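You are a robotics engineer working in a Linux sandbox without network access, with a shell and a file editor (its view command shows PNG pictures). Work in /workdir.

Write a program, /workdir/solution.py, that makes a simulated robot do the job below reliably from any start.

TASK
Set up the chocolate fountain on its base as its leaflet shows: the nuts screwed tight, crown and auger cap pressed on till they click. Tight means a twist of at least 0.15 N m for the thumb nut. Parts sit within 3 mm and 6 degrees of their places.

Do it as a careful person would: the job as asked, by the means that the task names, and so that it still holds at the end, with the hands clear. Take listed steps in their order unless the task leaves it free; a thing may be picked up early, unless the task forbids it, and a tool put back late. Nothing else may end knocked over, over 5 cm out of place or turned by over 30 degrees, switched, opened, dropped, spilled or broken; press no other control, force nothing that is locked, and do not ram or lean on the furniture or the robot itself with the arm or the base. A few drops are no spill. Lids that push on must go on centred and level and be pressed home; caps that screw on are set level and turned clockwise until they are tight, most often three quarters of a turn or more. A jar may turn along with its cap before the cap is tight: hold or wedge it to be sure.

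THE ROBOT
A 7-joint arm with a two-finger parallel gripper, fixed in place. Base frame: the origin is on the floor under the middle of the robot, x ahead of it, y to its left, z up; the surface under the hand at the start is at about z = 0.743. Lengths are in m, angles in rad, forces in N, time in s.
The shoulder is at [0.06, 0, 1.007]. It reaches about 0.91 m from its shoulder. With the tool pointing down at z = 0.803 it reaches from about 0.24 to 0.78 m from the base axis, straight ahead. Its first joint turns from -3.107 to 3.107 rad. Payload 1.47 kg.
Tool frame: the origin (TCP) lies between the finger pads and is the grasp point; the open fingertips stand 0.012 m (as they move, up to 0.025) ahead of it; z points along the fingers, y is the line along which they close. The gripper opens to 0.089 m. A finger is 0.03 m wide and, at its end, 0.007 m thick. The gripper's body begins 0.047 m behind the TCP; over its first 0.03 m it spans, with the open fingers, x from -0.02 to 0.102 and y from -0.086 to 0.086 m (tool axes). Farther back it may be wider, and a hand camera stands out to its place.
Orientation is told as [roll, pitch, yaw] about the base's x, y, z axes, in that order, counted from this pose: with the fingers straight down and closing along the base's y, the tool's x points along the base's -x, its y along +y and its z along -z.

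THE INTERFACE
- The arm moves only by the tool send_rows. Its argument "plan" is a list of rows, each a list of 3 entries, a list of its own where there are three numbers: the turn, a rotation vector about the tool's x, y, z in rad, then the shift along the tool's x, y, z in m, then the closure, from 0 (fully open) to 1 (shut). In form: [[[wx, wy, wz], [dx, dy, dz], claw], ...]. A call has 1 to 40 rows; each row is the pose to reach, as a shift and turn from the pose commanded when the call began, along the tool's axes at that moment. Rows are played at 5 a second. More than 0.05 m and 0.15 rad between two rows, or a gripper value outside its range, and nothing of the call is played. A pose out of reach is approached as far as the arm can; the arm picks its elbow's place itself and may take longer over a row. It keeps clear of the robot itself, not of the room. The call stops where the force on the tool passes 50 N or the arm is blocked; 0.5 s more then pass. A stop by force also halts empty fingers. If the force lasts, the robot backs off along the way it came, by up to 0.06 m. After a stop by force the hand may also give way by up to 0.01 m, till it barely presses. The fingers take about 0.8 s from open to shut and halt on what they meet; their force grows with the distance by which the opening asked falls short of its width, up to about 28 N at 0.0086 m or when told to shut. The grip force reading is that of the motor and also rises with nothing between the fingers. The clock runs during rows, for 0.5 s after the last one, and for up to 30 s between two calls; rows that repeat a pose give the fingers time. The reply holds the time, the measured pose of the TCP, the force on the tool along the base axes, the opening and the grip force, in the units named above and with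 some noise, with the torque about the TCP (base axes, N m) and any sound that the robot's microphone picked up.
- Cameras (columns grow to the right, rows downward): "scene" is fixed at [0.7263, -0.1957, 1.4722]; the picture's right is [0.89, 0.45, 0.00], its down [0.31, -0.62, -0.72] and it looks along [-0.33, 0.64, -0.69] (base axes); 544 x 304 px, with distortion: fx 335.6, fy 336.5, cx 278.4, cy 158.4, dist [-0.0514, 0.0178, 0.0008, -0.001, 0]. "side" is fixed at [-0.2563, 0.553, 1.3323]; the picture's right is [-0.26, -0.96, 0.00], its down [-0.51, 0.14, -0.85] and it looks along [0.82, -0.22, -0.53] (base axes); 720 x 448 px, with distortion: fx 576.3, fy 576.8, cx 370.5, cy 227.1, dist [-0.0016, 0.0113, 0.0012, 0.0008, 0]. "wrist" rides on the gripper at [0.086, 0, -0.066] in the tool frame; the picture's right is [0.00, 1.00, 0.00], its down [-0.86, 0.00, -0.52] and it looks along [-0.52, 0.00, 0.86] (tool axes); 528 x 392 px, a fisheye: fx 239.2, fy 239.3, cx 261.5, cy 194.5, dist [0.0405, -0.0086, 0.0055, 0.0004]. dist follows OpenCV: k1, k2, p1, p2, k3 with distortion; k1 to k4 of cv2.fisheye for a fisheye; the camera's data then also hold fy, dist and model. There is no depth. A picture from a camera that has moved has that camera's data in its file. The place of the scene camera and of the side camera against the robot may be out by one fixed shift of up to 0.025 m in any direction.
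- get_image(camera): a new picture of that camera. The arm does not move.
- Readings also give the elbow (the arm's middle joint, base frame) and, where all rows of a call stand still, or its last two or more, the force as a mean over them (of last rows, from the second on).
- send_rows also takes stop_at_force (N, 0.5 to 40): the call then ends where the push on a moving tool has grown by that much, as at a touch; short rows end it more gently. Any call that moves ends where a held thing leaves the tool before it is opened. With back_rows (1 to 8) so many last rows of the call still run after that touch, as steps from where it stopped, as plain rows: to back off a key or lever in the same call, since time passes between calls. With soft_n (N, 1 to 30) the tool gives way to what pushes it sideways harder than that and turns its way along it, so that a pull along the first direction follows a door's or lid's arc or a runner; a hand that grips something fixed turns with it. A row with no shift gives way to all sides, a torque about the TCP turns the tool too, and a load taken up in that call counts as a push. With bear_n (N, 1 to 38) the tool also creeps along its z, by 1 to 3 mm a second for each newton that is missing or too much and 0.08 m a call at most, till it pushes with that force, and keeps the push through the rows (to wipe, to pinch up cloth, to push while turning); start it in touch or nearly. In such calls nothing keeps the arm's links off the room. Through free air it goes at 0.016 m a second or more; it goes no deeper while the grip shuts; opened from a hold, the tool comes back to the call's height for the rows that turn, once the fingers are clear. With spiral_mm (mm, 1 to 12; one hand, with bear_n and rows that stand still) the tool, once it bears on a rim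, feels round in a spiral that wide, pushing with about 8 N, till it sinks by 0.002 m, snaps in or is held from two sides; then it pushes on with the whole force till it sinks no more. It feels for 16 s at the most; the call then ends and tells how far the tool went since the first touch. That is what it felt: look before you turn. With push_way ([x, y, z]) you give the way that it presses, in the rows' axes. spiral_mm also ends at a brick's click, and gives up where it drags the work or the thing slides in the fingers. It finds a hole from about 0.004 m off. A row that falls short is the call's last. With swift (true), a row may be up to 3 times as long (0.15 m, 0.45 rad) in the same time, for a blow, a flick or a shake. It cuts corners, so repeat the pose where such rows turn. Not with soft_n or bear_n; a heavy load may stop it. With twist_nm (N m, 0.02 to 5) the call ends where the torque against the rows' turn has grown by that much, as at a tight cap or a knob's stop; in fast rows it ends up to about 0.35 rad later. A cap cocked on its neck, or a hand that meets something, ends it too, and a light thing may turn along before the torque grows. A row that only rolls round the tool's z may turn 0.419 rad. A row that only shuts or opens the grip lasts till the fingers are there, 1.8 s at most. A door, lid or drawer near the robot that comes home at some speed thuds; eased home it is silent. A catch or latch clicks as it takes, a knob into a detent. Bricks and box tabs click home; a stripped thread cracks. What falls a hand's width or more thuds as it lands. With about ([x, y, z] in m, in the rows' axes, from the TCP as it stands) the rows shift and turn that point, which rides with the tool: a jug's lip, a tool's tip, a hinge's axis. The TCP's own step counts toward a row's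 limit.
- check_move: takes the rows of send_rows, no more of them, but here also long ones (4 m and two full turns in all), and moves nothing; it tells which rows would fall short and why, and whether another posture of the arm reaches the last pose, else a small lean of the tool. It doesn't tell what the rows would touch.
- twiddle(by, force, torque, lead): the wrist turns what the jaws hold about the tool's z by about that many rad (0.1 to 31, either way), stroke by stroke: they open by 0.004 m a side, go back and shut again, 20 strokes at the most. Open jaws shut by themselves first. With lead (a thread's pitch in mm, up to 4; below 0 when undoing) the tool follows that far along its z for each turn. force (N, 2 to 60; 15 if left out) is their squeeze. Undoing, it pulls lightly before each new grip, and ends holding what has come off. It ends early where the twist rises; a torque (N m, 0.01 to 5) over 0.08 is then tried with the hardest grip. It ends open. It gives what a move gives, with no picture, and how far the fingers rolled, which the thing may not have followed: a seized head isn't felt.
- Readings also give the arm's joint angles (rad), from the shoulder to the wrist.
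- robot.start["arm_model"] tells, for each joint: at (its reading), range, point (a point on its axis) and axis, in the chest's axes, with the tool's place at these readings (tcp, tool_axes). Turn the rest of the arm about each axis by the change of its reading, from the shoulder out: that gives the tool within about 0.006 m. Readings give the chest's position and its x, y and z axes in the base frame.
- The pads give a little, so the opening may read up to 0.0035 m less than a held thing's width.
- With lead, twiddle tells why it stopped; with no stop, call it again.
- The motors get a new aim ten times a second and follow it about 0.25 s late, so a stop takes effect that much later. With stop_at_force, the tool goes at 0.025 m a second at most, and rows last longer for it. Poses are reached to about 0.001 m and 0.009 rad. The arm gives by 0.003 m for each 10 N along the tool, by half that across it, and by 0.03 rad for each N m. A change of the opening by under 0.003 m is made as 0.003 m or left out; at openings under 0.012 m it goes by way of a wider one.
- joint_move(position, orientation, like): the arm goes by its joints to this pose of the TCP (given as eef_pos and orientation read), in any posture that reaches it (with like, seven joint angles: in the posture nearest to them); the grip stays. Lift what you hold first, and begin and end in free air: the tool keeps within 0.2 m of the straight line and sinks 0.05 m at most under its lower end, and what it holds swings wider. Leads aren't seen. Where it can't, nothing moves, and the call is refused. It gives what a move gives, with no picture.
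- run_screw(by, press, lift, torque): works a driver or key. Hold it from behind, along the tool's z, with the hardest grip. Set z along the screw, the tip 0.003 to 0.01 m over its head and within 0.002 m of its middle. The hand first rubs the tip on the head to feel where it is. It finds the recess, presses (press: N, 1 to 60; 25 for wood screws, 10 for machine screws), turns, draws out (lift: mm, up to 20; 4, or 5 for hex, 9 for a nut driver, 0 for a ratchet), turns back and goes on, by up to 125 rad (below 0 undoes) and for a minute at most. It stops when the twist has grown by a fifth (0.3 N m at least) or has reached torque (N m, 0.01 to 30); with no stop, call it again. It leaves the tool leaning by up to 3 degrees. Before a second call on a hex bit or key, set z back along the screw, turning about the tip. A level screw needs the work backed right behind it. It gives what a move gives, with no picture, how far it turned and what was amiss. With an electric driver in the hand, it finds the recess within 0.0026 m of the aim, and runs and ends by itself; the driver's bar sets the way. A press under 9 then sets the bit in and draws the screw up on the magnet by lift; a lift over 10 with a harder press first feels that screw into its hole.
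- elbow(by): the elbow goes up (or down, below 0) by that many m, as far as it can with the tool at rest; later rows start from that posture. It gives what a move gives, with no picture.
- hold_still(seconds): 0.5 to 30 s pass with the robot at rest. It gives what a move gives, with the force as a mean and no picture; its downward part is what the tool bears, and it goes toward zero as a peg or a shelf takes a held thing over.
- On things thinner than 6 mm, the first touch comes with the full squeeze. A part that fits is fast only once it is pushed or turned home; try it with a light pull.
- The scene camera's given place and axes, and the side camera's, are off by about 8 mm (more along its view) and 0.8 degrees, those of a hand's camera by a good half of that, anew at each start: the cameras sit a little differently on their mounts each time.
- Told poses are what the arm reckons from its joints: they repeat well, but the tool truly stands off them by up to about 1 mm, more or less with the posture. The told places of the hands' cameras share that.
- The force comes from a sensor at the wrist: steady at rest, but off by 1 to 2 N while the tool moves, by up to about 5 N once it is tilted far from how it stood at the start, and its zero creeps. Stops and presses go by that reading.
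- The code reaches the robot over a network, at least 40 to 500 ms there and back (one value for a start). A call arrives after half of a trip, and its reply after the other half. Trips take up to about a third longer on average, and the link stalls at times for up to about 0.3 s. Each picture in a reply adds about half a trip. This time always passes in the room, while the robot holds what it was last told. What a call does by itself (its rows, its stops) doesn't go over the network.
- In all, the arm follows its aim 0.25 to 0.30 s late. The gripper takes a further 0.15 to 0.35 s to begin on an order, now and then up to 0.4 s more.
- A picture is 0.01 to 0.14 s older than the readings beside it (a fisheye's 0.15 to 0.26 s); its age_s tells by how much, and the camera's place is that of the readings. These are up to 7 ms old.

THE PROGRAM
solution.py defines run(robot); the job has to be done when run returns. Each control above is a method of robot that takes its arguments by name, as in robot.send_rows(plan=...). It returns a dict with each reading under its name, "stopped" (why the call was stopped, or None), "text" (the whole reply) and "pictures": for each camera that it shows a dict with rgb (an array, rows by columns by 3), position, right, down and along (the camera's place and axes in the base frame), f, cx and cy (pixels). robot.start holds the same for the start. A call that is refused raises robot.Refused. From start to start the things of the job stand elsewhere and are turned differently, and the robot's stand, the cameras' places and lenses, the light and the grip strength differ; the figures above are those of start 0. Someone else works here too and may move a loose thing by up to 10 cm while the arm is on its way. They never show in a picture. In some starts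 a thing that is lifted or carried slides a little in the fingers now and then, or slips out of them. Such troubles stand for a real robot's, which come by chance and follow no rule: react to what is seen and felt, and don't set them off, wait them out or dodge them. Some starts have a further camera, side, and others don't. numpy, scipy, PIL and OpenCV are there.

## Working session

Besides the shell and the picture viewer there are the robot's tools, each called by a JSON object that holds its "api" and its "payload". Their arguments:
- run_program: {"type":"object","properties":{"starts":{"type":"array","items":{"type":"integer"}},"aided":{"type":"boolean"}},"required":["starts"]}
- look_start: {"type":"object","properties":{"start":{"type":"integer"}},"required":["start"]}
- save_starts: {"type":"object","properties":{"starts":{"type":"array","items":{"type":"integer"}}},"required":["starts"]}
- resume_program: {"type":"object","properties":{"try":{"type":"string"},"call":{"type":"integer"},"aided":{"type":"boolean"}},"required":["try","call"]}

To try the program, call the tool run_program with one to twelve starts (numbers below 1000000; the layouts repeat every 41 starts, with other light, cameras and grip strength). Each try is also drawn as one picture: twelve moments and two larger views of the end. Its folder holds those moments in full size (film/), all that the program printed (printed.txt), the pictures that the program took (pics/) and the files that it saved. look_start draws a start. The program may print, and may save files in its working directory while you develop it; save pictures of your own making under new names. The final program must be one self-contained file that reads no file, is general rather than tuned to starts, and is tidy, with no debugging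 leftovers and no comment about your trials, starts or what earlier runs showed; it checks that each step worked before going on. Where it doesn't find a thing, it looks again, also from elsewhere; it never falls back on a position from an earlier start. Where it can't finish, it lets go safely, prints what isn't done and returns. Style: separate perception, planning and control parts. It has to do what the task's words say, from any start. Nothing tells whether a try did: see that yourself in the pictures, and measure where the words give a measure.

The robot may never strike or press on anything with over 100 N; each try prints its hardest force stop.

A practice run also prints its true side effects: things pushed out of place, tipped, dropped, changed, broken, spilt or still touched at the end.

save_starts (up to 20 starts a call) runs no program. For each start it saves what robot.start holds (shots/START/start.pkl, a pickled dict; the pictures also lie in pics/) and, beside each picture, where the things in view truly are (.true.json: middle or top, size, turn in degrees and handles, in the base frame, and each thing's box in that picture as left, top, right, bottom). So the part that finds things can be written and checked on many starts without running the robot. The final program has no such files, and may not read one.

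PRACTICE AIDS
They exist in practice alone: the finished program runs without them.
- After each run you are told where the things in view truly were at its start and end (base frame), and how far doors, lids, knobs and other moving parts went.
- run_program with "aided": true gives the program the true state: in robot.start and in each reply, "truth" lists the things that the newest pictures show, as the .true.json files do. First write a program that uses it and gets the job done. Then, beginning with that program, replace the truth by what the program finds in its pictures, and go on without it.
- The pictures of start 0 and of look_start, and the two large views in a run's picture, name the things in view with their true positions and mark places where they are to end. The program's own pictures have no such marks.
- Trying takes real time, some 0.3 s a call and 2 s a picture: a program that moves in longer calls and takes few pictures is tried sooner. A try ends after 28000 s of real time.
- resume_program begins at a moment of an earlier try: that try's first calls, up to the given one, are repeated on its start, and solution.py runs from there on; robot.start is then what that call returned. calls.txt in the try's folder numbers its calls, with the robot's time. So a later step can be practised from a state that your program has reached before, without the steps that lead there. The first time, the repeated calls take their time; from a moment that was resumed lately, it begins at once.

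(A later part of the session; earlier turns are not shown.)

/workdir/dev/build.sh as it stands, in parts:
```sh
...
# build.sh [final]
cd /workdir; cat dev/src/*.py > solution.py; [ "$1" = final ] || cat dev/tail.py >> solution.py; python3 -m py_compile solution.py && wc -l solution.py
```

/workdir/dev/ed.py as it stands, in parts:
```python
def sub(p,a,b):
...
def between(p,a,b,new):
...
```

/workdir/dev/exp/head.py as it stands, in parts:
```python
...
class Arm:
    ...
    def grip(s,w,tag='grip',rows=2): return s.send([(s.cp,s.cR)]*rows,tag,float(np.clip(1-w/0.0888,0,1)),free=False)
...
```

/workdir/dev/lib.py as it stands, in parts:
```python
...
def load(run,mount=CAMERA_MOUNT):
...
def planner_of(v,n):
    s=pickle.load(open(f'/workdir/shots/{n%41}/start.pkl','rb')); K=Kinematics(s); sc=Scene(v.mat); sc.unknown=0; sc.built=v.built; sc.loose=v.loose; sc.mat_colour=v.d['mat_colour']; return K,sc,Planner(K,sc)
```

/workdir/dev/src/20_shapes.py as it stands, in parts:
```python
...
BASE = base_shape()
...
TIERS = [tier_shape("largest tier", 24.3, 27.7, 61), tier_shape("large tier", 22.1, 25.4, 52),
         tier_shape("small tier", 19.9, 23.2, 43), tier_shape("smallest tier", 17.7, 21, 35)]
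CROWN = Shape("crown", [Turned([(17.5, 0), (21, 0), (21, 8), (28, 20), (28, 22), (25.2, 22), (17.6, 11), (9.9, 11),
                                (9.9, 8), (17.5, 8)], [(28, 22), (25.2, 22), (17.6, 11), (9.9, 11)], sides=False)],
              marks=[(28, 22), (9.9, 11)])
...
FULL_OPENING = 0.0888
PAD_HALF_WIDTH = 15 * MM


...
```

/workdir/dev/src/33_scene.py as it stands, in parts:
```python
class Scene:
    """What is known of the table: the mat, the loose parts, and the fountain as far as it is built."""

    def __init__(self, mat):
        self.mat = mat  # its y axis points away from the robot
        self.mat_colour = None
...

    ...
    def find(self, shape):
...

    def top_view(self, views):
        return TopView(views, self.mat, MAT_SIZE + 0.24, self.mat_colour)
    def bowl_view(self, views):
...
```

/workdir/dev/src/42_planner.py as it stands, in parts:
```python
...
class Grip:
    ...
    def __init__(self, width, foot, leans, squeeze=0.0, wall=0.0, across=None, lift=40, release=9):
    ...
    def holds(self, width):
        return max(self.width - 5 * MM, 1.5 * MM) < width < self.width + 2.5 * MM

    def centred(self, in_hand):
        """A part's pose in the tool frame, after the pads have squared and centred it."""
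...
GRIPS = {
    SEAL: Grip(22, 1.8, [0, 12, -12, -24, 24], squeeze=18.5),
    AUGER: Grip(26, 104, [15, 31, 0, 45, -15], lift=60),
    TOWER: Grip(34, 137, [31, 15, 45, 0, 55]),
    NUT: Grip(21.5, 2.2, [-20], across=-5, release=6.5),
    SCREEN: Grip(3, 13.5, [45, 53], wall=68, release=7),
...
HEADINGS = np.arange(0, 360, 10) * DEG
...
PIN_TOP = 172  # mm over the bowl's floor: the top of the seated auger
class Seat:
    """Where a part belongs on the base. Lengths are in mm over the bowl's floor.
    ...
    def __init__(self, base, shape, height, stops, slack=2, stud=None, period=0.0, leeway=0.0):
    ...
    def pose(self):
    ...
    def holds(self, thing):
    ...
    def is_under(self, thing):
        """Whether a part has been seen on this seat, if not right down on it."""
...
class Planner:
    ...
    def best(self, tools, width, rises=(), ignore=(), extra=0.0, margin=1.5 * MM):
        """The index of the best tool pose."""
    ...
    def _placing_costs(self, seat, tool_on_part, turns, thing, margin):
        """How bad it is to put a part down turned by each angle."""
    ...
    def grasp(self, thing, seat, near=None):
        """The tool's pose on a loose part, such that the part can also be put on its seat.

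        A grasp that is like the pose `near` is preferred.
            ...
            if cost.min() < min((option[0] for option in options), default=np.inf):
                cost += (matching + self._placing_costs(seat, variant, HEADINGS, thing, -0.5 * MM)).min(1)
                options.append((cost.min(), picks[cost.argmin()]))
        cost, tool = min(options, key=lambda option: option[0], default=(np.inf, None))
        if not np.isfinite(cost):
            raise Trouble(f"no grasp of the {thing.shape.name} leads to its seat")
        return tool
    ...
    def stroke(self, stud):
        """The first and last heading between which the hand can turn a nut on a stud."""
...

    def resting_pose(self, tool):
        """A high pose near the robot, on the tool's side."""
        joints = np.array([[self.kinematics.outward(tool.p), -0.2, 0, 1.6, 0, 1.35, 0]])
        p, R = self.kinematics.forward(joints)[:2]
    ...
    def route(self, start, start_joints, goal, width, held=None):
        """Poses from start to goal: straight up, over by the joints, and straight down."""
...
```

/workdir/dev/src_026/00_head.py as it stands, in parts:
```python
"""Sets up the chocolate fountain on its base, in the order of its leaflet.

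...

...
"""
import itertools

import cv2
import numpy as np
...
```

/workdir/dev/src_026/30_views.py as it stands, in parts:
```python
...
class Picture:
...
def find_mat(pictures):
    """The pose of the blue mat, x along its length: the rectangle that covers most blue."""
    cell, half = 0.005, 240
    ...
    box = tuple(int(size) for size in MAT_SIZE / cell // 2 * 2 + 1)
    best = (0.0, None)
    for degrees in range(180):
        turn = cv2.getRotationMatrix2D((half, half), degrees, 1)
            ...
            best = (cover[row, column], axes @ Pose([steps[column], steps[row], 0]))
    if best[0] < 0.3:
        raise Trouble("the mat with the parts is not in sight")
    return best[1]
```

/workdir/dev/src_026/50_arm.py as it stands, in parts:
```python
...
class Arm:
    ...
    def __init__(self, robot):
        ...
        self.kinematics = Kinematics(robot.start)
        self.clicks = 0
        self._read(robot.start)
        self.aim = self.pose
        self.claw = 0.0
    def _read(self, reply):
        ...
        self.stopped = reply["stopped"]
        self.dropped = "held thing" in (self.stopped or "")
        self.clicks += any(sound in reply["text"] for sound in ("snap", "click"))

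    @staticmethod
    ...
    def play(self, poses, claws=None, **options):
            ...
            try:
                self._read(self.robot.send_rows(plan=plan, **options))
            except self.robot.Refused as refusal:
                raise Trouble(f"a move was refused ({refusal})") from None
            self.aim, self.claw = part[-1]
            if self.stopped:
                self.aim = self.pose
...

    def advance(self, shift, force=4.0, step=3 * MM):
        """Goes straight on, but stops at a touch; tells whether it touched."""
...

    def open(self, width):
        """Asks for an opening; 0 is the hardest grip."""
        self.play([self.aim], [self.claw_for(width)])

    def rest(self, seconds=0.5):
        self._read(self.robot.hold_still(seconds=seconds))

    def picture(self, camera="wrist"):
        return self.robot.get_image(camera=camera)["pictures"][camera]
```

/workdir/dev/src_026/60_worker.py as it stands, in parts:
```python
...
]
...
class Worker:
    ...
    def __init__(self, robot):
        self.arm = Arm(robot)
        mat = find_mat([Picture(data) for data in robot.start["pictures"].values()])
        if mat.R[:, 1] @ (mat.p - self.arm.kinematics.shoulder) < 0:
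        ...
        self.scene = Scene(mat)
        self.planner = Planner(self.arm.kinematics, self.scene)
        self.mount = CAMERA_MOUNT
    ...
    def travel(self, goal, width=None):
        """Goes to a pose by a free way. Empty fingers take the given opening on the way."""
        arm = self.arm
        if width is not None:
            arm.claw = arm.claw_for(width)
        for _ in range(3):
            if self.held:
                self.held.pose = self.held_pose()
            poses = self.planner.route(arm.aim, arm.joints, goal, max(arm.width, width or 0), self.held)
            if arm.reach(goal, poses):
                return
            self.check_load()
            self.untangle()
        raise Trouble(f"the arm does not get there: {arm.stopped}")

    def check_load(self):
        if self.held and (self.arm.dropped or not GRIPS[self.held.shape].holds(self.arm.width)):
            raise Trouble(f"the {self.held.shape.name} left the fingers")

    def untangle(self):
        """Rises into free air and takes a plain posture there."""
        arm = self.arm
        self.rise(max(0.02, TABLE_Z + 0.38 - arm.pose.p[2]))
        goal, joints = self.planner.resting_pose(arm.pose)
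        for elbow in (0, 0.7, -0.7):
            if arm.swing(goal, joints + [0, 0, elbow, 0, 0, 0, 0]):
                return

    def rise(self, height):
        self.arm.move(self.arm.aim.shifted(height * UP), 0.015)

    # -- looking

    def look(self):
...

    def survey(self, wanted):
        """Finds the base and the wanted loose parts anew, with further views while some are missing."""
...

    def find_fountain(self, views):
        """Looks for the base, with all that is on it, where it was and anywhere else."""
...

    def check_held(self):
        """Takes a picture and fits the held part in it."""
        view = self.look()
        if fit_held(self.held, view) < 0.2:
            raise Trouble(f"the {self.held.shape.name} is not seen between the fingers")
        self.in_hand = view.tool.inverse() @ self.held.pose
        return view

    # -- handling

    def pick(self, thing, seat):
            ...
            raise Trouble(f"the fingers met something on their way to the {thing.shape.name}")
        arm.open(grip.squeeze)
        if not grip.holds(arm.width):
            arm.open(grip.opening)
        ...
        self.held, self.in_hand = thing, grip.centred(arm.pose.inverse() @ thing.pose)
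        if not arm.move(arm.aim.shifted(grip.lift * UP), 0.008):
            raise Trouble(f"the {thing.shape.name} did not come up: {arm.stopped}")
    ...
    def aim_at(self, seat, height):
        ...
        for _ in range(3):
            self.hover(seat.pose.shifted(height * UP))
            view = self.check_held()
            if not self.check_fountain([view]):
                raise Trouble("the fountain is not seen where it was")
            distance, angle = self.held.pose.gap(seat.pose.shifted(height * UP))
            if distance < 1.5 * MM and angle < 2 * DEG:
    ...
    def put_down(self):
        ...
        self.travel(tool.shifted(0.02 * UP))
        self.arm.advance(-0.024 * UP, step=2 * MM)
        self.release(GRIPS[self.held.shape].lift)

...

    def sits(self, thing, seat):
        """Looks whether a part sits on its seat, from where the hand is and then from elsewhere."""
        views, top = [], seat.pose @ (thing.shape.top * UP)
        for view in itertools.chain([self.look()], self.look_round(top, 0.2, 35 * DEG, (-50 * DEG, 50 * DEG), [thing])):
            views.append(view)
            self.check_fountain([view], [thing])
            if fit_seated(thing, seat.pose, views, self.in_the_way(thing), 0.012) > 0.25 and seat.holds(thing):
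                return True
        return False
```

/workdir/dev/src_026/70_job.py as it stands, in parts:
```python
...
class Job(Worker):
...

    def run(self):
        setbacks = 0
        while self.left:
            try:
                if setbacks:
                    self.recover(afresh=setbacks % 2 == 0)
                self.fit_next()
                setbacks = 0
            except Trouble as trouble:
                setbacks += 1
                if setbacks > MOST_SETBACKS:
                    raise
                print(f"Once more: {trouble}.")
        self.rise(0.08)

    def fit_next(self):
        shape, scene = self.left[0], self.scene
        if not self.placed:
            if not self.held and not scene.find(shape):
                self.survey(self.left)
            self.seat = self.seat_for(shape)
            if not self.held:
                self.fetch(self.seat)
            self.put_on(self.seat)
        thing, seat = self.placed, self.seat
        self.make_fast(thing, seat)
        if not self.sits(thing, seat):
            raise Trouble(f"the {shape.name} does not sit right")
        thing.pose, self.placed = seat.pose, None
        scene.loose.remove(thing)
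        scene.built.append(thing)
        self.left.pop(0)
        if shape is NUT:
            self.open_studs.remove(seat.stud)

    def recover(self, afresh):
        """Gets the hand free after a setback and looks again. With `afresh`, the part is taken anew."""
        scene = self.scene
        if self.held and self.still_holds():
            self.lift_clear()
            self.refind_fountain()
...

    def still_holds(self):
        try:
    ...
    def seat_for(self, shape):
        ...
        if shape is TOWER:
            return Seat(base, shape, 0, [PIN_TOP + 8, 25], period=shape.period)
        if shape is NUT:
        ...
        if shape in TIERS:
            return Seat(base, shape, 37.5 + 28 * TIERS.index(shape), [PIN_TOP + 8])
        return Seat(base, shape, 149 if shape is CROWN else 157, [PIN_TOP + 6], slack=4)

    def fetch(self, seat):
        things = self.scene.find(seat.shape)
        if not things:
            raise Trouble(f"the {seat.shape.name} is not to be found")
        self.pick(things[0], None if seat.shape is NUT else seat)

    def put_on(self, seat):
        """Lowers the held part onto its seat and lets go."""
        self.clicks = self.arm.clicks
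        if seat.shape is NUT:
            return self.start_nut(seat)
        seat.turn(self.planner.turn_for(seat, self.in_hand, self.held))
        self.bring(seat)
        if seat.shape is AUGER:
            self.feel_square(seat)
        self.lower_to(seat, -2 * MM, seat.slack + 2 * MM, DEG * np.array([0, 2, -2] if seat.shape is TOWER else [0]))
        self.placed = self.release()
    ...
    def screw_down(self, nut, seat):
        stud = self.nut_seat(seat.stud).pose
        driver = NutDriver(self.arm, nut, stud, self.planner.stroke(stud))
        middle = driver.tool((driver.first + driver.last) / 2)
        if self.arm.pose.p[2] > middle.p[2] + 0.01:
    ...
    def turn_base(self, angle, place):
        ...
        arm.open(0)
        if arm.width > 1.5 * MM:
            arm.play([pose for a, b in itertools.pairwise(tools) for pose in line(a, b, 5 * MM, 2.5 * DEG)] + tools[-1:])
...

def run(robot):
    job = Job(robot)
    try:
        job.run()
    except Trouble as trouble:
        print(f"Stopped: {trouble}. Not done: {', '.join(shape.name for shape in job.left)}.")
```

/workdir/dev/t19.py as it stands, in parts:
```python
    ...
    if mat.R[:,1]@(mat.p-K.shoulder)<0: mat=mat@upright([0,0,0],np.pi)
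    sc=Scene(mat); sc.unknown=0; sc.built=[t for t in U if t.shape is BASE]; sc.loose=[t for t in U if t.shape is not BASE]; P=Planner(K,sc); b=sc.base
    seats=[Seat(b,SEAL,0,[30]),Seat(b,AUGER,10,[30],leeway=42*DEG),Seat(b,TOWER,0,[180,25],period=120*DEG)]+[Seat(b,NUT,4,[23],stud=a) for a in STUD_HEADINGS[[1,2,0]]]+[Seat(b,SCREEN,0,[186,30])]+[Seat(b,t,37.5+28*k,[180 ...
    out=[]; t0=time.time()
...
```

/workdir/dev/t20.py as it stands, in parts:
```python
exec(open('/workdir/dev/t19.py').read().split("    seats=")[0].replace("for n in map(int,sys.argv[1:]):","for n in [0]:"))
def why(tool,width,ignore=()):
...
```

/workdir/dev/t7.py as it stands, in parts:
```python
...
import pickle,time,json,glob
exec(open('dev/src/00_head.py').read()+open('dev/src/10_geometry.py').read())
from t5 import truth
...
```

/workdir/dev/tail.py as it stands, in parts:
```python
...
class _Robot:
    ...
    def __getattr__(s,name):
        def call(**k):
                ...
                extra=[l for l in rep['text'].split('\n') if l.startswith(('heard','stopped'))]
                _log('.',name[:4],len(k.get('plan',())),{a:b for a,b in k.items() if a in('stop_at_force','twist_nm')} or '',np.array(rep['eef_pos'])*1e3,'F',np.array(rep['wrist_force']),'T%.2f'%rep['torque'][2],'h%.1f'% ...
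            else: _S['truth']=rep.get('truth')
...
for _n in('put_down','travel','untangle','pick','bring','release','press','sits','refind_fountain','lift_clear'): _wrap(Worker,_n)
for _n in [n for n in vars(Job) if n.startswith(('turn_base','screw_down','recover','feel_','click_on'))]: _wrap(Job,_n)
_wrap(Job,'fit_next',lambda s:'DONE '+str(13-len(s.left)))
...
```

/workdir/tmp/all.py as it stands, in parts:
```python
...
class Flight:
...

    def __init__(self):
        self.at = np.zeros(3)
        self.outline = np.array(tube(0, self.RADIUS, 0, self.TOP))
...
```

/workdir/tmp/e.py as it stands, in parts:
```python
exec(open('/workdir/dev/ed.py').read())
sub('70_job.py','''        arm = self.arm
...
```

```bash
cd /workdir; cat dev/L; for s in 0 1 2 3 4 5 7 8 10 20; do awk '/> pick/{name=$5" "$6} /> pick/{p=1} p&&/stop_at_force/{f=$0; getline; print name, "|", f, "|", $0; p=0}' runs/026_start$s/log.txt | sed -E 's/ +/ /g; s/\| [0-9]+ [0-9.]+ \. send [0-9]+ (\{[^}]*\})? ?\[[^]]*\]/|/g; s/T-?[0-9.]+ h[-0-9.]+//g; s/q \[[^]]*\]//g' ; done | awk '{print}' | cut -c1-130 | sort | head -150 | awk 'NR%2==1'
```

```text
#!/bin/bash
# L run [from to] : log without robot calls ; with from/to: all lines of those call numbers
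f=$(ls -d /workdir/runs/$1* | head -1)/log.txt
if [ -z "$2" ]; then grep -vE '^ *[0-9]+ +[0-9.]+ +(\. |view|[<>] travel|< (bring|release|pick))' $f | cut -c1-${W:-200} | sed 's/  */ /g'
else awk -v a=$2 -v b=${3:-99999} '$1>=a && $1<=b' $f | cut -c1-${W:-200} | sed 's/  */ /g'; fi
<auger [309. | F [0.1 0.1 0.2]  w 40.0 g 0  | F [-0.1 0. 0. ]  w 26.0 g 28 
<auger [380.1 | F [ 0.3 -0.1 0.3]  w 40.1 g 0  | F [0.4 0.2 0.5]  w 25.6 g 28 
<auger [469.4 | F [0. 0.2 0.3]  w 40.1 g 0  | F [0.1 0.1 0.6]  w 25.7 g 28 
<auger [470.1 | F [-0.1 -0.1 -0.2]  w 40.0 g 0  | F [0.2 0.5 0.4]  w 25.6 g 28 
<auger [470.6 | F [-0.3 -0.1 0.1]  w 40.0 g 0  | F [-0.3 -0.2 0.2]  w 26.0 g 28 
<auger cap | F [ 0. -0.9 0.3]  w 38.9 g 0  | F [ 0. -1. 0.5]  w 25.9 g 28 
<auger cap | F [-0.4 0. 0.1]  w 38.5 g 0  | F [-0.4 0. 0.1]  w 26.0 g 28 
<auger cap | F [0. 0.2 0.1]  w 38.4 g 0  | F [-0.3 0.4 0.2]  w 26.0 g 28 
<auger cap | F [0.1 0.9 0.4]  w 38.8 g 0  | F [0.1 1. 0.5]  w 26.0 g 28 
<crown [ | F [-0.7 0.3 -0.1]  w 69.3 g 0  | F [-0.4 0.1 0.1]  w 56.1 g 28 
<crown [298.8 | F [ 0.2 -0.3 0.7]  w 68.8 g 0  | F [ 0.3 -0.1 1. ]  w 56.0 g 28 
<crown [393.4 | F [-1. 0.7 0. ]  w 68.9 g 0  | F [-0.8 0.7 -0.2]  w 55.9 g 28 
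<crown [406.2 | F [-0.4 0.5 0.3]  w 68.8 g 0  | F [-0.5 0.4 0.3]  w 55.7 g 28 
<crumb screen | F [ 0. -0.2 -0.4]  w 15.7 g 0  | F [-0.1 0.2 -0.3]  w 3.2 g 25 
<crumb screen | F [ 0.8 -0.1 0.3]  w 15.6 g 0  | F [1.3 0.1 0.2]  w 3.2 g 26 
<crumb screen | F [ 0.8 -0.4 1.1]  w 16.0 g 0  | F [ 0.7 -0.4 0.9]  w 2.0 g 24 
<crumb screen | F [ 1.3 -0.9 0.5]  w 16.1 g 0  | F [ 1.3 -0.8 0.5]  w 2.9 g 25 
<crumb screen | F [-0.4 -0.6 0. ]  w 15.6 g 0  | F [-0.5 -0.4 0.2]  w 3.5 g 25 
<crumb screen | F [0. 0.2 0.6]  w 16.0 g 0  | F [-0.4 -0.1 0.5]  w 2.1 g 24 
<crumb screen | F [0.3 1.4 0.2]  w 16.0 g 0  | F [0.4 1.1 0.4]  w 2.4 g 24 
<large tier | F [ 0.5 0. -0.2]  w 64.0 g 0  | F [ 0.5 0. -0.1]  w 50.0 g 28 
<large tier | F [-0.2 0.3 0.7]  w 64.4 g 0  | F [-0.3 0.5 0.8]  w 50.3 g 27 
<large tier | F [0.7 1.7 1.3]  w 64.5 g 0  | F [1.1 1.7 1.2]  w 49.9 g 28 
<large tier | F [1.4 0.5 1.2]  w 64.4 g 0  | F [0.8 0.6 1.2]  w 50.0 g 28 
<largest tier | F [ 1.1 -0.5 1. ]  w 68.4 g 0  | F [ 0.9 -0.2 1.1]  w 55.3 g 28 
<largest tier | F [-0.1 0.1 -0.2]  w 68.9 g 0  | F [ 0. 0.2 -0.4]  w 47.3 g 28 
<largest tier | F [-0.1 0.6 0. ]  w 68.7 g 0  | F [ 0.4 0.6 -0.2]  w 54.5 g 28 
<largest tier | F [-0.6 0. -0.2]  w 68.9 g 0  | F [-0.6 -0.1 -0.2]  w 55.2 g 27 
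<largest tier | F [0. 0.2 0. ]  w 69.3 g 0  | F [ 0.4 0.1 -0.1]  w 54.2 g 28 
<shaft seal | F [ 0. -0.1 0.3]  w 35.3 g 0  | F [-0.1 0. 0.3]  w 19.3 g 3 
<shaft seal | F [ 0.1 -0.2 0.3]  w 35.5 g 0  | F [0.2 0. 0.9]  w 19.9 g 3 
<shaft seal | F [-0.1 0.1 0.1]  w 34.8 g 0  | F [-0.1 0.2 0.5]  w 20.4 g 4 
<shaft seal | F [-0.5 0.1 0. ]  w 35.1 g 0  | F [-0.3 -0.2 0.9]  w 19.2 g 3 
<shaft seal | F [0.2 0. 0.2]  w 35.2 g 0  | F [0.1 0. 0.4]  w 20.0 g 5 
<small tier | F [-0.2 -0.9 1.3]  w 60.5 g 0  | F [-0.3 -0.6 1.4]  w 46.1 g 28 
<small tier | F [-0.8 0.1 0.2]  w 60.1 g 0  | F [-0.4 0.1 0.2]  w 46.0 g 28 
<small tier | F [0. 0.3 0.9]  w 60.4 g 0  | F [0.1 0.3 0.7]  w 46.0 g 28 
<small tier | F [0.4 1.1 0.2]  w 60.3 g 0  | F [0.5 1.2 0.3]  w 46.1 g 28 
<smallest tier | F [ 1. -1.4 0. ]  w 55.9 g 0  | F [ 0.8 -1.1 0. ]  w 41.5 g 27 
<smallest tier | F [-0.1 0.3 0.4]  w 55.3 g 0  | F [0.2 0.4 0.4]  w 41.6 g 28 
<smallest tier | F [-1.3 1. 0.6]  w 55.6 g 0  | F [-1.3 1. 0.5]  w 42.1 g 28 
<smallest tier | F [0.6 0.3 1.2]  w 56.0 g 0  | F [0.7 0.3 1.3]  w 41.6 g 28 
<thumb nut | F [ 0. 0.2 -0.1]  w 34.5 g 0  | F [0.1 0.2 0. ]  w 22.0 g 28 
<thumb nut | F [ 0.1 -0.6 -0.5]  w 34.3 g 0  | F [ 0.2 -0.5 -0.3]  w 21.7 g 27 
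<thumb nut | F [ 0.2 0. -0.2]  w 34.7 g 0  | F [ 0.1 -0.1 -0.2]  w 21.6 g 28 
<thumb nut | F [ 0.3 -0.1 0.3]  w 34.8 g 0  | F [ 0.3 -0.4 0.1]  w 21.7 g 28 
<thumb nut | F [ 0.3 -0.5 0.1]  w 34.4 g 0  | F [ 0.3 -0.6 0.3]  w 21.7 g 28 
<thumb nut | F [ 0.4 -0.1 0.2]  w 34.7 g 0  | F [ 0.6 -0.2 0.6]  w 22.0 g 28 
<thumb nut | F [ 0.4 0.4 -0.9]  w 34.8 g 0  | F [-0.2 0.2 -0.9]  w 22.1 g 28 
<thumb nut | F [ 0.6 -0.5 0.3]  w 34.0 g 0  | F [ 0.5 -0.7 0.3]  w 21.6 g 28 
<thumb nut | F [ 1.2 -0.2 0.6]  w 34.5 g 0  | F [ 1.3 -0.1 0.6]  w 12.0 g 28  stopped in row 1: the force on the tool passed its l
<thumb nut | F [-0.1 -0.5 0.2]  w 34.8 g 0  | F [ 0.1 -0.5 0.1]  w 21.6 g 28 
<thumb nut | F [-0.2 0.5 0.1]  w 34.4 g 0  | F [-0.3 0.2 0.2]  w 21.6 g 28 
<thumb nut | F [-0.3 0.1 0.7]  w 34.3 g 0  | F [-0.3 0. 0.9]  w 21.1 g 28 
<thumb nut | F [-0.5 0.1 0.1]  w 34.3 g 0  | F [-0.5 0.2 0.1]  w 21.6 g 28 
<thumb nut | F [0.1 0.3 0.2]  w 34.0 g 0  | F [0.2 0.2 0.2]  w 22.0 g 28 
<thumb nut | F [0.3 0.4 0.4]  w 34.4 g 0  | F [0.4 0.3 0.3]  w 21.2 g 28 
<tower [260.8 | F [-0.3 0.5 0.3]  w 46.3 g 0  | F [-0.6 0.3 0.3]  w 34.0 g 28 
<tower [438.1 | F [-0.1 -0.4 0.3]  w 47.2 g 0  | F [ 0.1 -0.4 0.1]  w 34.0 g 28 
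<tower [522.8 | F [ 0.1 0. -0.1]  w 47.6 g 0  | F [ 0.4 -0.8 -0.2]  w 33.6 g 28 
<tower [558.2 | F [-0.2 -0.3 0.2]  w 47.3 g 0  | F [-0.1 -0.5 0.1]  w 34.1 g 28 
<tower [563.3 | F [0.7 0.7 0.5]  w 47.3 g 0  | F [0.6 0.1 0.6]  w 34.3 g 27 
<tower [615.2 | F [1.1 0.7 0.1]  w 47.6 g 0  | F [0.7 0.7 0.3]  w 34.3 g 28 
<tower [633.2 | F [0.4 0.3 0.1]  w 47.6 g 0  | F [ 0.5 0.1 -0.1]  w 34.1 g 28 
```

```bash
cd /workdir; grep -n "TROUBLE" runs/026_start*/log.txt | sed 's/  */ /g' | cut -c1-150 | head -50; grep -n "w 47.3 g 28" runs/026_start*/log.txt | head -3 | cut -c1-200
```

```text
runs/026_start0/log.txt:1028: 607 1498.8 TROUBLE fit_next the smallest tier does not sit right
runs/026_start1/log.txt:116: 69 113.7 TROUBLE fit_next the shaft seal does not sit right
runs/026_start10/log.txt:819: 590 1182.0 TROUBLE lower_to the thumb nut does not go down
runs/026_start10/log.txt:1447:1116 2091.2 TROUBLE screw_down a thumb nut does not get tight
runs/026_start10/log.txt:1794:1335 2590.5 TROUBLE fit_next the largest tier does not sit right
runs/026_start10/log.txt:1827:1348 2617.1 TROUBLE fit_next the largest tier does not sit right
runs/026_start10/log.txt:1872:1368 2653.2 TROUBLE pick the fingers did not close on the largest tier
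runs/026_start10/log.txt:1933:1401 2725.2 TROUBLE travel there is no free way
runs/026_start10/log.txt:1937:1401 2725.2 TROUBLE fit_next the largest tier is not to be found
runs/026_start10/log.txt:1997:1433 2794.4 TROUBLE travel there is no free way
runs/026_start10/log.txt:2001:1433 2794.4 TROUBLE fit_next the largest tier is not to be found
runs/026_start10/log.txt:2009:1435 2809.8 TROUBLE travel there is no free way
runs/026_start10/log.txt:2011:1435 2809.8 TROUBLE travel there is no free way
runs/026_start10/log.txt:2013:1435 2809.8 TROUBLE travel there is no free way
runs/026_start10/log.txt:2015:1435 2809.8 TROUBLE travel there is no free way
runs/026_start10/log.txt:2017:1435 2809.8 TROUBLE travel there is no free way
runs/026_start10/log.txt:2019:1435 2809.8 TROUBLE travel there is no free way
runs/026_start10/log.txt:2021:1435 2809.8 TROUBLE travel there is no free way
runs/026_start10/log.txt:2023:1435 2809.8 TROUBLE travel there is no free way
runs/026_start10/log.txt:2025:1435 2809.8 TROUBLE travel there is no free way
runs/026_start10/log.txt:2027:1435 2809.8 TROUBLE travel there is no free way
runs/026_start10/log.txt:2029:1435 2809.8 TROUBLE travel there is no free way
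runs/026_start10/log.txt:2031:1435 2809.8 TROUBLE fit_next the largest tier is not to be found
runs/026_start10/log.txt:2091:1467 2876.2 TROUBLE travel there is no free way
runs/026_start10/log.txt:2095:1467 2876.2 TROUBLE fit_next the largest tier is not to be found
runs/026_start2/log.txt:41: 21 55.1 TROUBLE pick the shaft seal is no longer where it was
runs/026_start2/log.txt:785: 502 1129.8 TROUBLE fit_next the crumb screen is held so that it cannot be put on
runs/026_start2/log.txt:812: 512 1150.5 TROUBLE fit_next the crumb screen is held so that it cannot be put on
runs/026_start20/log.txt:488: 296 668.7 TROUBLE pick the fingers did not close on the thumb nut
runs/026_start20/log.txt:559: 332 743.3 TROUBLE bring the thumb nut is not seen between the fingers
runs/026_start20/log.txt:613: 360 799.7 TROUBLE pick the thumb nut is no longer where it was
runs/026_start20/log.txt:640: 375 824.7 TROUBLE travel there is no free way
runs/026_start20/log.txt:642: 375 824.7 TROUBLE travel there is no free way
runs/026_start20/log.txt:646: 375 824.7 TROUBLE travel there is no free way
runs/026_start20/log.txt:648: 375 824.7 TROUBLE travel there is no free way
runs/026_start20/log.txt:650: 375 824.7 TROUBLE travel there is no free way
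runs/026_start20/log.txt:652: 375 824.7 TROUBLE travel there is no free way
runs/026_start20/log.txt:654: 375 824.7 TROUBLE travel there is no free way
runs/026_start20/log.txt:656: 375 824.7 TROUBLE travel there is no free way
runs/026_start20/log.txt:660: 375 824.7 TROUBLE fit_next the thumb nut is not to be found
runs/026_start20/log.txt:683: 386 861.8 TROUBLE travel there is no free way
runs/026_start20/log.txt:685: 386 861.8 TROUBLE travel there is no free way
runs/026_start20/log.txt:689: 386 861.8 TROUBLE travel there is no free way
runs/026_start20/log.txt:691: 386 861.8 TROUBLE travel there is no free way
runs/026_start20/log.txt:693: 386 861.8 TROUBLE travel there is no free way
runs/026_start20/log.txt:695: 386 861.8 TROUBLE travel there is no free way
runs/026_start20/log.txt:697: 386 861.8 TROUBLE travel there is no free way
runs/026_start20/log.txt:699: 386 861.8 TROUBLE travel there is no free way
runs/026_start20/log.txt:703: 386 861.8 TROUBLE fit_next the thumb nut is not to be found
runs/026_start20/log.txt:726: 397 897.0 TROUBLE travel there is no free way
runs/026_start10/log.txt:1870:1367 2651.8    . send 1  [637.  317.2 902.3] F [ 0.   0.2 -0.4] T-0.15 h-87.6 w 47.3 g 28 q [0.4 1.6 0.9]
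```

```bash
cd /workdir; python3 - <<'EOF'
exec(open('dev/ed.py').read())
# ---- arm
sub('50_arm.py','''        self.clicks = 0
        self._read(robot.start)''','''        self.clicks = 0
        self.dropped = False
        self._read(robot.start)''')
sub('50_arm.py','''        self.dropped = "held thing" in (self.stopped or "")
        self.clicks += any(sound in reply["text"] for sound in ("snap", "click"))
''','''        self.dropped |= "held thing" in (self.stopped or "")
        self.clicks += any(sound in reply["text"] for sound in ("snap", "click"))

    def _ask(self, control, **arguments):
        try:
            return control(**arguments)
        except self.robot.Refused as refusal:
            raise Trouble(f"the robot refused ({refusal})") from None
''')
sub('50_arm.py','''            try:
                self._read(self.robot.send_rows(plan=plan, **options))
            except self.robot.Refused as refusal:
                raise Trouble(f"a move was refused ({refusal})") from None
''','''            self._read(self._ask(self.robot.send_rows, plan=plan, **options))
''')
sub('50_arm.py','''    def advance(self, shift,''','''    def raise_elbow(self):
        """Brings the elbow back up if it has drifted to one side."""
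        if abs(np.sin(self.joints[1]) * np.sin(self.joints[2])) > 0.25:
            with contextlib.suppress(self.robot.Refused):
                self._read(self.robot.elbow(by=0.2))

    def advance(self, shift,''')
between('50_arm.py','    def open(self, width):',None,'''    def open(self, width):
        """Asks for an opening; 0 is the hardest grip."""
        return self.play([self.aim], [self.claw_for(width)])

    def rest(self, seconds=0.5):
        self._read(self._ask(self.robot.hold_still, seconds=seconds))

    def picture(self, camera="wrist"):
        return self._ask(self.robot.get_image, camera=camera)["pictures"][camera]


''')
sub('00_head.py','import itertools\n','import contextlib\nimport itertools\n')
sub('30_views.py','''    """The pose of the blue mat, x along its length: the rectangle that covers most blue."""''','''    """The pose of the blue mat, x along its length: the rectangle that covers most blue. Or None."""''')
sub('30_views.py','''    best = (0.0, None)
    for degrees''','''    best = (0.3, None)
    for degrees''')
sub('30_views.py','''    if best[0] < 0.3:
        raise Trouble("the mat with the parts is not in sight")
''','')
sub('33_scene.py','''    def __init__(self, mat):
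        self.mat = mat  #''','''    def __init__(self):
        self.mat = None  #''')
# ---- worker
between('60_worker.py','        mat = find_mat(','        self.planner = Planner','''        self.scene = Scene()
''')
between('60_worker.py','        arm = self.arm\n        if width is not None:','    def rise(self','''        arm = self.arm
        if not self.held and abs(arm.joints[2]) > 1.5:
            self.untangle()
        if width is not None:
            arm.claw = arm.claw_for(width)
        for _ in range(3):
            arm.raise_elbow()
            if self.held:
                self.held.pose = self.held_pose()
            poses = self.planner.route(arm.aim, arm.joints, goal, max(arm.width, width or 0), self.held)
            if arm.reach(goal, poses):
                return arm.raise_elbow()
            self.check_load()
            self.untangle()
        raise Trouble(f"the arm does not get there: {arm.stopped}")

    def check_load(self):
        if self.held and (self.arm.dropped or self.arm.width < 1.2 * MM):
            self.arm.dropped = False
            raise Trouble(f"the {self.held.shape.name} left the fingers")

    def untangle(self, turn=0.0):
        """Rises into free air and takes a plain posture there, turned aside if so asked."""
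        arm = self.arm
        self.rise(max(0.02, TABLE_Z + 0.38 - arm.pose.p[2]))
        goal, joints = self.planner.resting_pose(arm.pose, turn)
        for elbow in (0, 0.7, -0.7):
            if arm.swing(goal, joints + [0, 0, elbow, 0, 0, 0, 0]):
                return

''')
sub('42_planner.py','''    def resting_pose(self, tool):
        """A high pose near the robot, on the tool's side."""
        joints = np.array([[self.kinematics.outward(tool.p), -0.2''','''    def resting_pose(self, tool, turn):
        """A high pose near the robot, that far round it from the tool."""
        joints = np.array([[self.kinematics.outward(tool.p) + turn, -0.2''')
between('60_worker.py','    def survey(self, wanted):','    def find_fountain','''    def find_mat(self):
        """Finds the mat in the first pictures, else in further ones with the arm elsewhere."""
        pictures = list(self.arm.robot.start["pictures"].values())
        for turn in (0.0, 0.6, -1.2):
            if turn:
                self.untangle(turn)
                pictures += [self.arm.picture(camera) for camera in ("scene", "wrist")]
            mat = find_mat([Picture(data) for data in pictures])
            if mat:
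                away = mat.R[:, 1] @ (mat.p - self.arm.kinematics.shoulder) > 0
                return mat if away else mat @ upright([0, 0, 0], np.pi)
        raise Trouble("the mat with the parts is not in sight")

    def survey(self, wanted):
        """Finds the base and the wanted loose parts anew, with further views while some are missing."""
        scene, views = self.scene, []
        scene.mat, scene.loose = scene.mat or self.find_mat(), []
        scene.beware_of(wanted)
        for spots, slant in SURVEY_ROUNDS:
            for spot in spots:
                with contextlib.suppress(Trouble):
                    views.append(self.look_at(scene.mat @ [*spot, 0], 0.32, slant))
            if len(views) < 2:
                continue
            if not self.calibrated:
                self.mount = calibrate(views, CAMERA_MOUNT, [4 * MM, 4 * MM, 10 * MM] + [0.012] * 3)[0]
                scene.mat_colour = colour_of_mat(scene.mat, views)
            if not self.find_fountain(views):
                continue
            if not self.calibrated:
                self.mount = calibrate(views, self.mount, [1 * MM] * 3 + [0.007] * 3, [scene.base])[0]
                self.calibrated = True
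            scene.loose = detect(wanted, views, scene.top_view(views), scene.built)
            fallen = [shape for shape in scene.missing(wanted) if shape in SMALL]
            scene.loose += detect(fallen, views, scene.bowl_view(views), scene.built[1:], [scene.base])
            if not scene.missing(wanted):
                break
        if not scene.built:
            raise Trouble("the base is not to be found")
        scene.beware_of(scene.missing(wanted))

''')
sub('33_scene.py','''    def top_view(self, views):''','''    def missing(self, wanted):
        """Those of the wanted shapes (a list, with repeats) that are not among the loose parts."""
        return [shape for k, shape in enumerate(wanted) if wanted[:k].count(shape) >= len(self.find(shape))]

    def beware_of(self, shapes):
        self.unknown = max((shape.top + 0.02 for shape in shapes), default=0.0)

    def top_view(self, views):''')
between('60_worker.py','    def check_held(self):','    # -- handling','''    def check_held(self):
        """Takes a picture and fits the held part in it."""
        view = self.look()
        self.check_load()
        if fit_held(self.held, view) < 0.2 or not GRIPS[self.held.shape].holds(self.arm.width):
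            raise Trouble(f"the {self.held.shape.name} is not seen square between the fingers")
        self.in_hand = view.tool.inverse() @ self.held.pose
        return view

''')
between('60_worker.py','        arm.open(grip.squeeze)\n','        if not arm.move(arm.aim.shifted(grip.lift','''        unloaded = arm.force
        if not arm.open(grip.squeeze) or norm(arm.force - unloaded) > 12 or not grip.holds(arm.width):
            arm.open(grip.opening)
            raise Trouble(f"the fingers did not close well on the {thing.shape.name}")
        scene.loose.remove(thing)
        self.held, self.in_hand = thing, grip.centred(arm.pose.inverse() @ thing.pose)
        arm.dropped = False
''')
sub('60_worker.py','''            self.hover(seat.pose.shifted(height * UP))
            view = self.check_held()
            if not self.check_fountain([view]):''','''            self.hover(seat.pose.shifted(height * UP))
            before, view = self.in_hand, self.check_held()
            if np.greater(before.gap(self.in_hand), (10 * MM, 10 * DEG)).any():
                raise Trouble(f"the {self.held.shape.name} has slid in the fingers")
            if not self.check_fountain([view]):''')
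sub('60_worker.py','''        self.arm.advance(-0.024 * UP, step=2 * MM)
''','''        self.arm.advance(-0.035 * UP, step=2 * MM)
''')
between('60_worker.py','    def sits(self, thing, seat):',None,'''    def sits(self, thing, seat):
        """Looks whether a part sits on its seat, from where the hand is and then from elsewhere."""
        views, top = [], seat.pose @ (thing.shape.top * UP)
        further = self.look_round(top, 0.2, 55 * DEG, (-50 * DEG, 50 * DEG), [thing] if thing.shape is NUT else self.scene.things)
        for view in itertools.chain([self.look()], further):
            views.append(view)
            self.check_fountain([view], [thing])
            if fit_seated(thing, seat.pose, views, self.in_the_way(thing)) > 0.25 and seat.holds(thing):
                return True
        return False


''')
EOF
sed -n 1,12p dev/src/70_job.py; cat dev/t22.py
```

```text
# ======================================================================================
# The job
# ======================================================================================

LEAFLET = [SEAL, AUGER, TOWER, NUT, NUT, NUT, SCREEN, *TIERS, CROWN, CAP]
MOST_SETBACKS = 6
THREAD_PITCH = 1 * MM
TIGHT = 0.17  # N m, a little over what the task asks for
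LEAST_STROKE = 38 * DEG


class NutDriver:
exec(open('/workdir/dev/lib.py').read())
import re
H={'shaft seal':0,'auger':10,'tower':-0.5,'thumb nut':4.6,'crumb screen':0,'largest tier':36.3,'large tier':65.5,'small tier':93.3,'smallest tier':119.5,'crown':149,'auger cap':157.3}
for s in map(int,sys.argv[1:]):
    run=f'026_start{s}'; k=None
    for line in open(f'/workdir/runs/{run}/log.txt'):
        m=re.search(r' view (\d+)',line)
        if m: k=int(m[1])
        m=re.search(r'= fit_seated <([a-z ]*) \[.*-> <[a-z ]*\[([^\]]*)\]',line)
        if not m or 'tier' not in m[1]: continue
        v=lv(run,k); name=m[1]; th=[t for t in v.loose if t.shape.name==name][0]
        oth=[t for t in v.things if t is not th]
        fs=fit_fountain(v.built,[v],[t for t in v.loose if t is not th])
        seat=v.built[0].pose@Pose(H[name]*MM*UP); out=[]
        lean = min(6 * DEG, 1.5 * MM / th.shape.radius, 3 * MM / th.shape.top)
        for rise in (0,3,6,9,12):
            sh=fit_among(th,[seat.shifted(rise*MM*UP)],[v],oth,[.5*MM,.5*MM,1*MM,lean,lean,0]); out.append('%.1f:%.2f'%((th.pose.p[2]-seat.p[2])*1e3,sh))
        tr=[t for t in v.truth if t['name']==name]
        print(s,k,name[:8],'f%.2f'%fs,*out,'| true',[(round((t['foot_top_z'][0]-.815)*1e3,1),round((t['foot_top_z'][1]-.815)*1e3,1),t['tilt']) for t in tr])
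```

```bash
cd /workdir; python3 - <<'EOF'
exec(open('dev/ed.py').read())
sub('70_job.py','MOST_SETBACKS = 6\n','TIER_HEIGHTS = [36.3, 65.5, 93.3, 119.5]  # mm over the bowl\'s floor\nMOST_SETBACKS = 10\n')
between('70_job.py','    def run(self):','    def still_holds','''    def run(self):
        setbacks = 0
        while self.left:
            try:
                if setbacks:
                    self.recover(afresh=setbacks % 2 == 0)
                self.fit_next()
                setbacks = 0
            except Trouble as trouble:
                setbacks += 1
                if setbacks > MOST_SETBACKS:
                    raise
                print(f"Once more: {trouble}.")

    def fit_next(self):
        shape, scene = self.left[0], self.scene
        if not self.placed and not self.held and not scene.find(shape):
            self.survey(self.left)
            self.placed = self.seat and self.fallen_onto(self.seat)
        if not self.placed:
            self.seat = self.seat_for(shape)
            if not self.held:
                self.fetch(self.seat)
            self.put_on(self.seat)
        thing, seat = self.placed, self.seat
        self.make_fast(thing, seat)
        if not self.sits(thing, seat):
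            raise Trouble(f"the {shape.name} does not sit right")
        thing.pose, self.placed, self.seat = seat.pose, None, None
        scene.loose.remove(thing)
        scene.built.append(thing)
        self.left.pop(0)
        if shape is NUT:
            self.open_studs.remove(seat.stud)

    # -- after a setback

    def recover(self, afresh):
        """Gets the hand free and looks again. With `afresh`, the part is taken anew."""
        scene = self.scene
        if self.held and self.arm.width > EMPTY:
            self.lift_clear()
            seen = self.still_holds()
            self.refind_fountain()
            if afresh or not seen:
                self.put_down()
            if not seen:
                scene.loose = []
            return
        self.held = None
        self.arm.open(self.arm.width + 6 * MM)
        self.rise(0.06)
        if self.placed:
            self.refind_fountain()
            if self.sits(self.placed, self.seat) or self.seat.is_under(self.placed):
                if afresh and self.placed.shape is not NUT and not self.seat.holds(self.placed):
                    self.placed = None
                return
        self.placed, scene.loose = None, []

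    def fallen_onto(self, seat):
        """The part for a seat, if it has ended up there after all."""
        scene = self.scene
        if seat.shape in scene.missing(self.left):
            thing = Thing(seat.shape, seat.pose)
            scene.loose.append(thing)
            if not self.sits(thing, seat) and not seat.is_under(thing):
                scene.loose.remove(thing)
        return next((thing for thing in scene.find(seat.shape) if seat.is_under(thing) and not thing.toppled), None)

    def withdraw(self):
        """Sets down what the hand still holds, and takes the hand clear."""
        if self.held:
            with contextlib.suppress(Trouble):
                self.lift_clear()
                self.put_down()
        if self.held:
            self.arm.advance(-0.4 * UP)
        self.arm.open(self.arm.width + 6 * MM)
        self.rise(0.08)

''')
sub('70_job.py','''        try:
            self.check_load()
            self.check_held()''','''        try:
            self.check_held()''')
sub('70_job.py','Seat(base, shape, 0, [PIN_TOP + 8, 25]','Seat(base, shape, -0.5, [PIN_TOP + 8, 25]')
sub('70_job.py','37.5 + 28 * TIERS.index(shape)','TIER_HEIGHTS[TIERS.index(shape)]')
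sub('70_job.py','149 if shape is CROWN else 157,','149 if shape is CROWN else 157.3,')
between('70_job.py','    def fetch(self, seat):','    def put_on','''    def fetch(self, seat):
        """Takes the part for a seat. One that has toppled is first stood up."""
        for _ in range(4):
            things = self.scene.find(seat.shape)
            if not things:
                raise Trouble(f"the {seat.shape.name} is not to be found")
            self.pick(things[0], None if seat.shape is NUT else seat)
            if norm(level(self.held.pose.p - seat.base.pose.p)) < BASE.radius:
                self.lift_clear()
            if not self.held.toppled:
                return
            self.put_down()
            self.survey(self.left)
        raise Trouble(f"the {seat.shape.name} cannot be stood up")

''')
sub('70_job.py','''        stud = self.nut_seat(seat.stud).pose
        driver = NutDriver(self.arm, nut, stud, self.planner.stroke(stud))
''','''        stud = self.nut_seat(seat.stud).pose.shifted(level(nut.pose.p - seat.pose.p))
        if self.stroke_at(stud) < 12 * DEG:
            raise Trouble("the hand has no room to turn a thumb nut")
        driver = NutDriver(self.arm, nut, stud, self.planner.stroke(stud))
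''')
between('70_job.py','def run(robot):',None,'''def run(robot):
    job = Job(robot)
    try:
        job.run()
    except Trouble as trouble:
        print(f"Stopped: {trouble}. Not done: {', '.join(shape.name for shape in job.left)}.")
    with contextlib.suppress(Trouble):
        job.withdraw()
''')
sub('60_worker.py','self.arm.width < 1.2 * MM','self.arm.width < EMPTY')
sub('70_job.py','if arm.width > 1.5 * MM:','if arm.width > EMPTY:')
sub('42_planner.py','max(self.width - 5 * MM, 1.5 * MM)','max(self.width - 5 * MM, EMPTY)')
sub('20_shapes.py','PAD_HALF_WIDTH = 15 * MM\n','EMPTY = 1.2 * MM  # shut fingers that read less hold nothing\n')
sub('42_planner.py','''                cost += (matching + self._placing_costs(seat, variant, HEADINGS, thing, -0.5 * MM)).min(1)
''','''                cost += np.minimum((matching + self._placing_costs(seat, variant, HEADINGS, thing, -0.5 * MM)).min(1), 50)
''')
sub('42_planner.py','''        """The tool's pose on a loose part, such that the part can also be put on its seat.
''','''        """The tool's pose on a loose part; if possible one in which it can also be put on its seat.
''')
sub('42_planner.py','''            raise Trouble(f"no grasp of the {thing.shape.name} leads to its seat")''','''            raise Trouble(f"the hand cannot get at the {thing.shape.name}")''')
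s=open('dev/lib.py').read().replace('sc=Scene(v.mat);','sc=Scene(); sc.mat=v.mat;'); open('dev/lib.py','w').write(s)
s=open('dev/t19.py').read().replace('sc=Scene(mat);','sc=Scene(); sc.mat=mat;').replace('37.5+28*k','TIER_HEIGHTS[k]'); open('dev/t19.py','w').write(s)
s=open('dev/tail.py').read().replace("np.array(rep['joint angles'])[[2,3,5]]","np.array(rep['joint angles']),'e%.2f'%rep['elbow'][2]").replace("('turn_base','screw_down','recover','feel_','click_on')","('turn_base','screw_down','recover','feel_','click_on','fallen_','withdraw')")
open('dev/tail.py','w').write(s)
EOF
grep -n PAD_HALF dev/src/*; grep -h " w 0\.[0-9] \| w 1\.[0-9] " runs/026_start*/log.txt | head -5 | cut -c1-150; dev/build.sh; python3 -m pyflakes solution.py 2>&1 | head; python3 -c "
import pickle; s=pickle.load(open('shots/0/start.pkl','rb')); print(s.keys())"
```

```text
 686 1648.2     . send 13 {'stop_at_force': 4.0} [ 546.1  437.  1025.6] F [-0.2  0.3  0. ] T0.01 h-140.2 w 0.0 g 0 q [-0.2  1.1  1.4] stopped in row 9
 687 1650.0     . send 2  [ 545.7  436.8 1025.4] F [-0.2  0.2  2.3] T0.01 h-140.2 w 0.0 g 21 q [-0.2  1.1  1.4]
 688 1651.3     . send 2  [ 545.7  436.7 1025.3] F [-0.5  0.1  4.4] T0.01 h-140.2 w 0.0 g 22 q [-0.2  1.1  1.4]
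 689 1652.5     . send 2  [ 545.6  436.9 1025.3] F [-0.5 -1.1  5.6] T0.01 h-140.2 w 0.0 g 22 q [-0.2  1.1  1.4]
 690 1653.8     . send 2  [ 545.6  436.7 1025.3] F [-1.1 -0.6  7.3] T0.01 h-140.2 w 0.0 g 22 q [-0.2  1.1  1.4]
2310 solution.py
python3.13: No module named pyflakes
dict_keys(['stopped', 'text', 'time_s', 'eef_pos', 'orientation', 'wrist_force', 'torque', 'gripper_width', 'grip_force', 'joint angles', 'elbow', 'chest position', 'chest axes', 'pictures', 'arm_model'])
```

```bash
cd /workdir; (python3 dev/t14.py 0 1 2 5 2>&1 | cut -c1-420 > tmp/o1.txt &  python3 dev/t14.py 6 7 8 2>&1 | cut -c1-420 > tmp/o2.txt; wait); cat tmp/o1.txt tmp/o2.txt
```

```text
0 14 t 59.4 base 0.64 1.5 y0.6| tower 0.71 1.2 y0.3| crumb s 0.75 0.6| small t 0.81 1.2| largest 0.76 1.1| smalles 0.76 1.0| large t 0.75 0.8| crown 0.71 0.4| auger 0.59 0.8 y30.2| shaft s 0.83 0.8| thumb n 0.78 1.9| auger c 0.77 1.9| thumb n 0.76 1.6| thumb n 0.76 1.9| 
1 14 t 59.9 base 0.63 0.5 y0.2| tower 0.75 3.4 y0.5| crumb s 0.69 0.4| small t 0.80 0.8| smalles 0.77 1.1| large t 0.77 1.5| largest 0.75 1.4| crown 0.71 0.8| auger 0.60 1.0 y0.9| thumb n 0.81 1.0| shaft s 0.80 0.4| auger c 0.79 1.1| thumb n 0.75 1.5| thumb n 0.72 0.9| 
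2 14 t 44.8 base 0.34 1.1 y0.1| tower 0.47 1.5 y-0.1| crumb s 0.56 1.0| smalles 0.69 1.3| small t 0.69 1.1| largest 0.64 2.3| large t 0.58 1.0| crown 0.57 0.6| auger 0.46 2.0 y27.3| shaft s 0.80 1.3| auger c 0.71 1.1| thumb n 0.64 1.5| thumb n 0.63 0.7| thumb n 0.60 0.9| 
5 14 t 24.8 base 0.61 1.2 y-0.2| tower 0.60 0.4 y-0.7| crumb s 0.71 0.4| largest 0.78 1.7| small t 0.77 1.3| smalles 0.77 1.2| crown 0.73 1.2| large t 0.71 1.4| auger 0.57 0.6 y-1.7| shaft s 0.84 0.8| thumb n 0.78 1.0| thumb n 0.76 1.5| thumb n 0.76 1.6| auger c 0.75 1.0| 
6 14 t 58.3 base 0.64 0.7 y0.1| tower 0.66 1.8 y-0.6| crumb s 0.68 0.8| small t 0.78 0.8| crown 0.76 0.6| smalles 0.75 1.1| largest 0.69 1.4| large t 0.68 0.7| auger 0.57 0.5 y0.6| shaft s 0.86 1.1| thumb n 0.79 0.6| thumb n 0.78 0.7| thumb n 0.76 2.1| auger c 0.73 0.7| 
7 14 t 48.6 base 0.52 0.8 y0.3| tower 0.47 1.6 y-0.1| crumb s 0.55 0.7| small t 0.65 1.1| largest 0.62 1.6| crown 0.59 0.8| smalles 0.59 0.9| large t 0.56 0.7| auger 0.42 1.4 y48.5| shaft s 0.80 0.6| thumb n 0.69 1.3| auger c 0.68 1.5| thumb n 0.56 1.1| thumb n 0.55 2.0| 
8 14 t 51.3 base 0.64 0.6 y0.1| tower 0.65 1.0 y-0.3| crumb s 0.71 1.1| smalles 0.82 1.3| small t 0.80 0.7| largest 0.76 0.8| large t 0.75 0.7| crown 0.67 1.1| auger 0.63 1.1 y-0.3| thumb n 0.85 0.7| shaft s 0.82 1.6| thumb n 0.80 0.6| auger c 0.78 1.7| thumb n 0.74 2.9| 
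```

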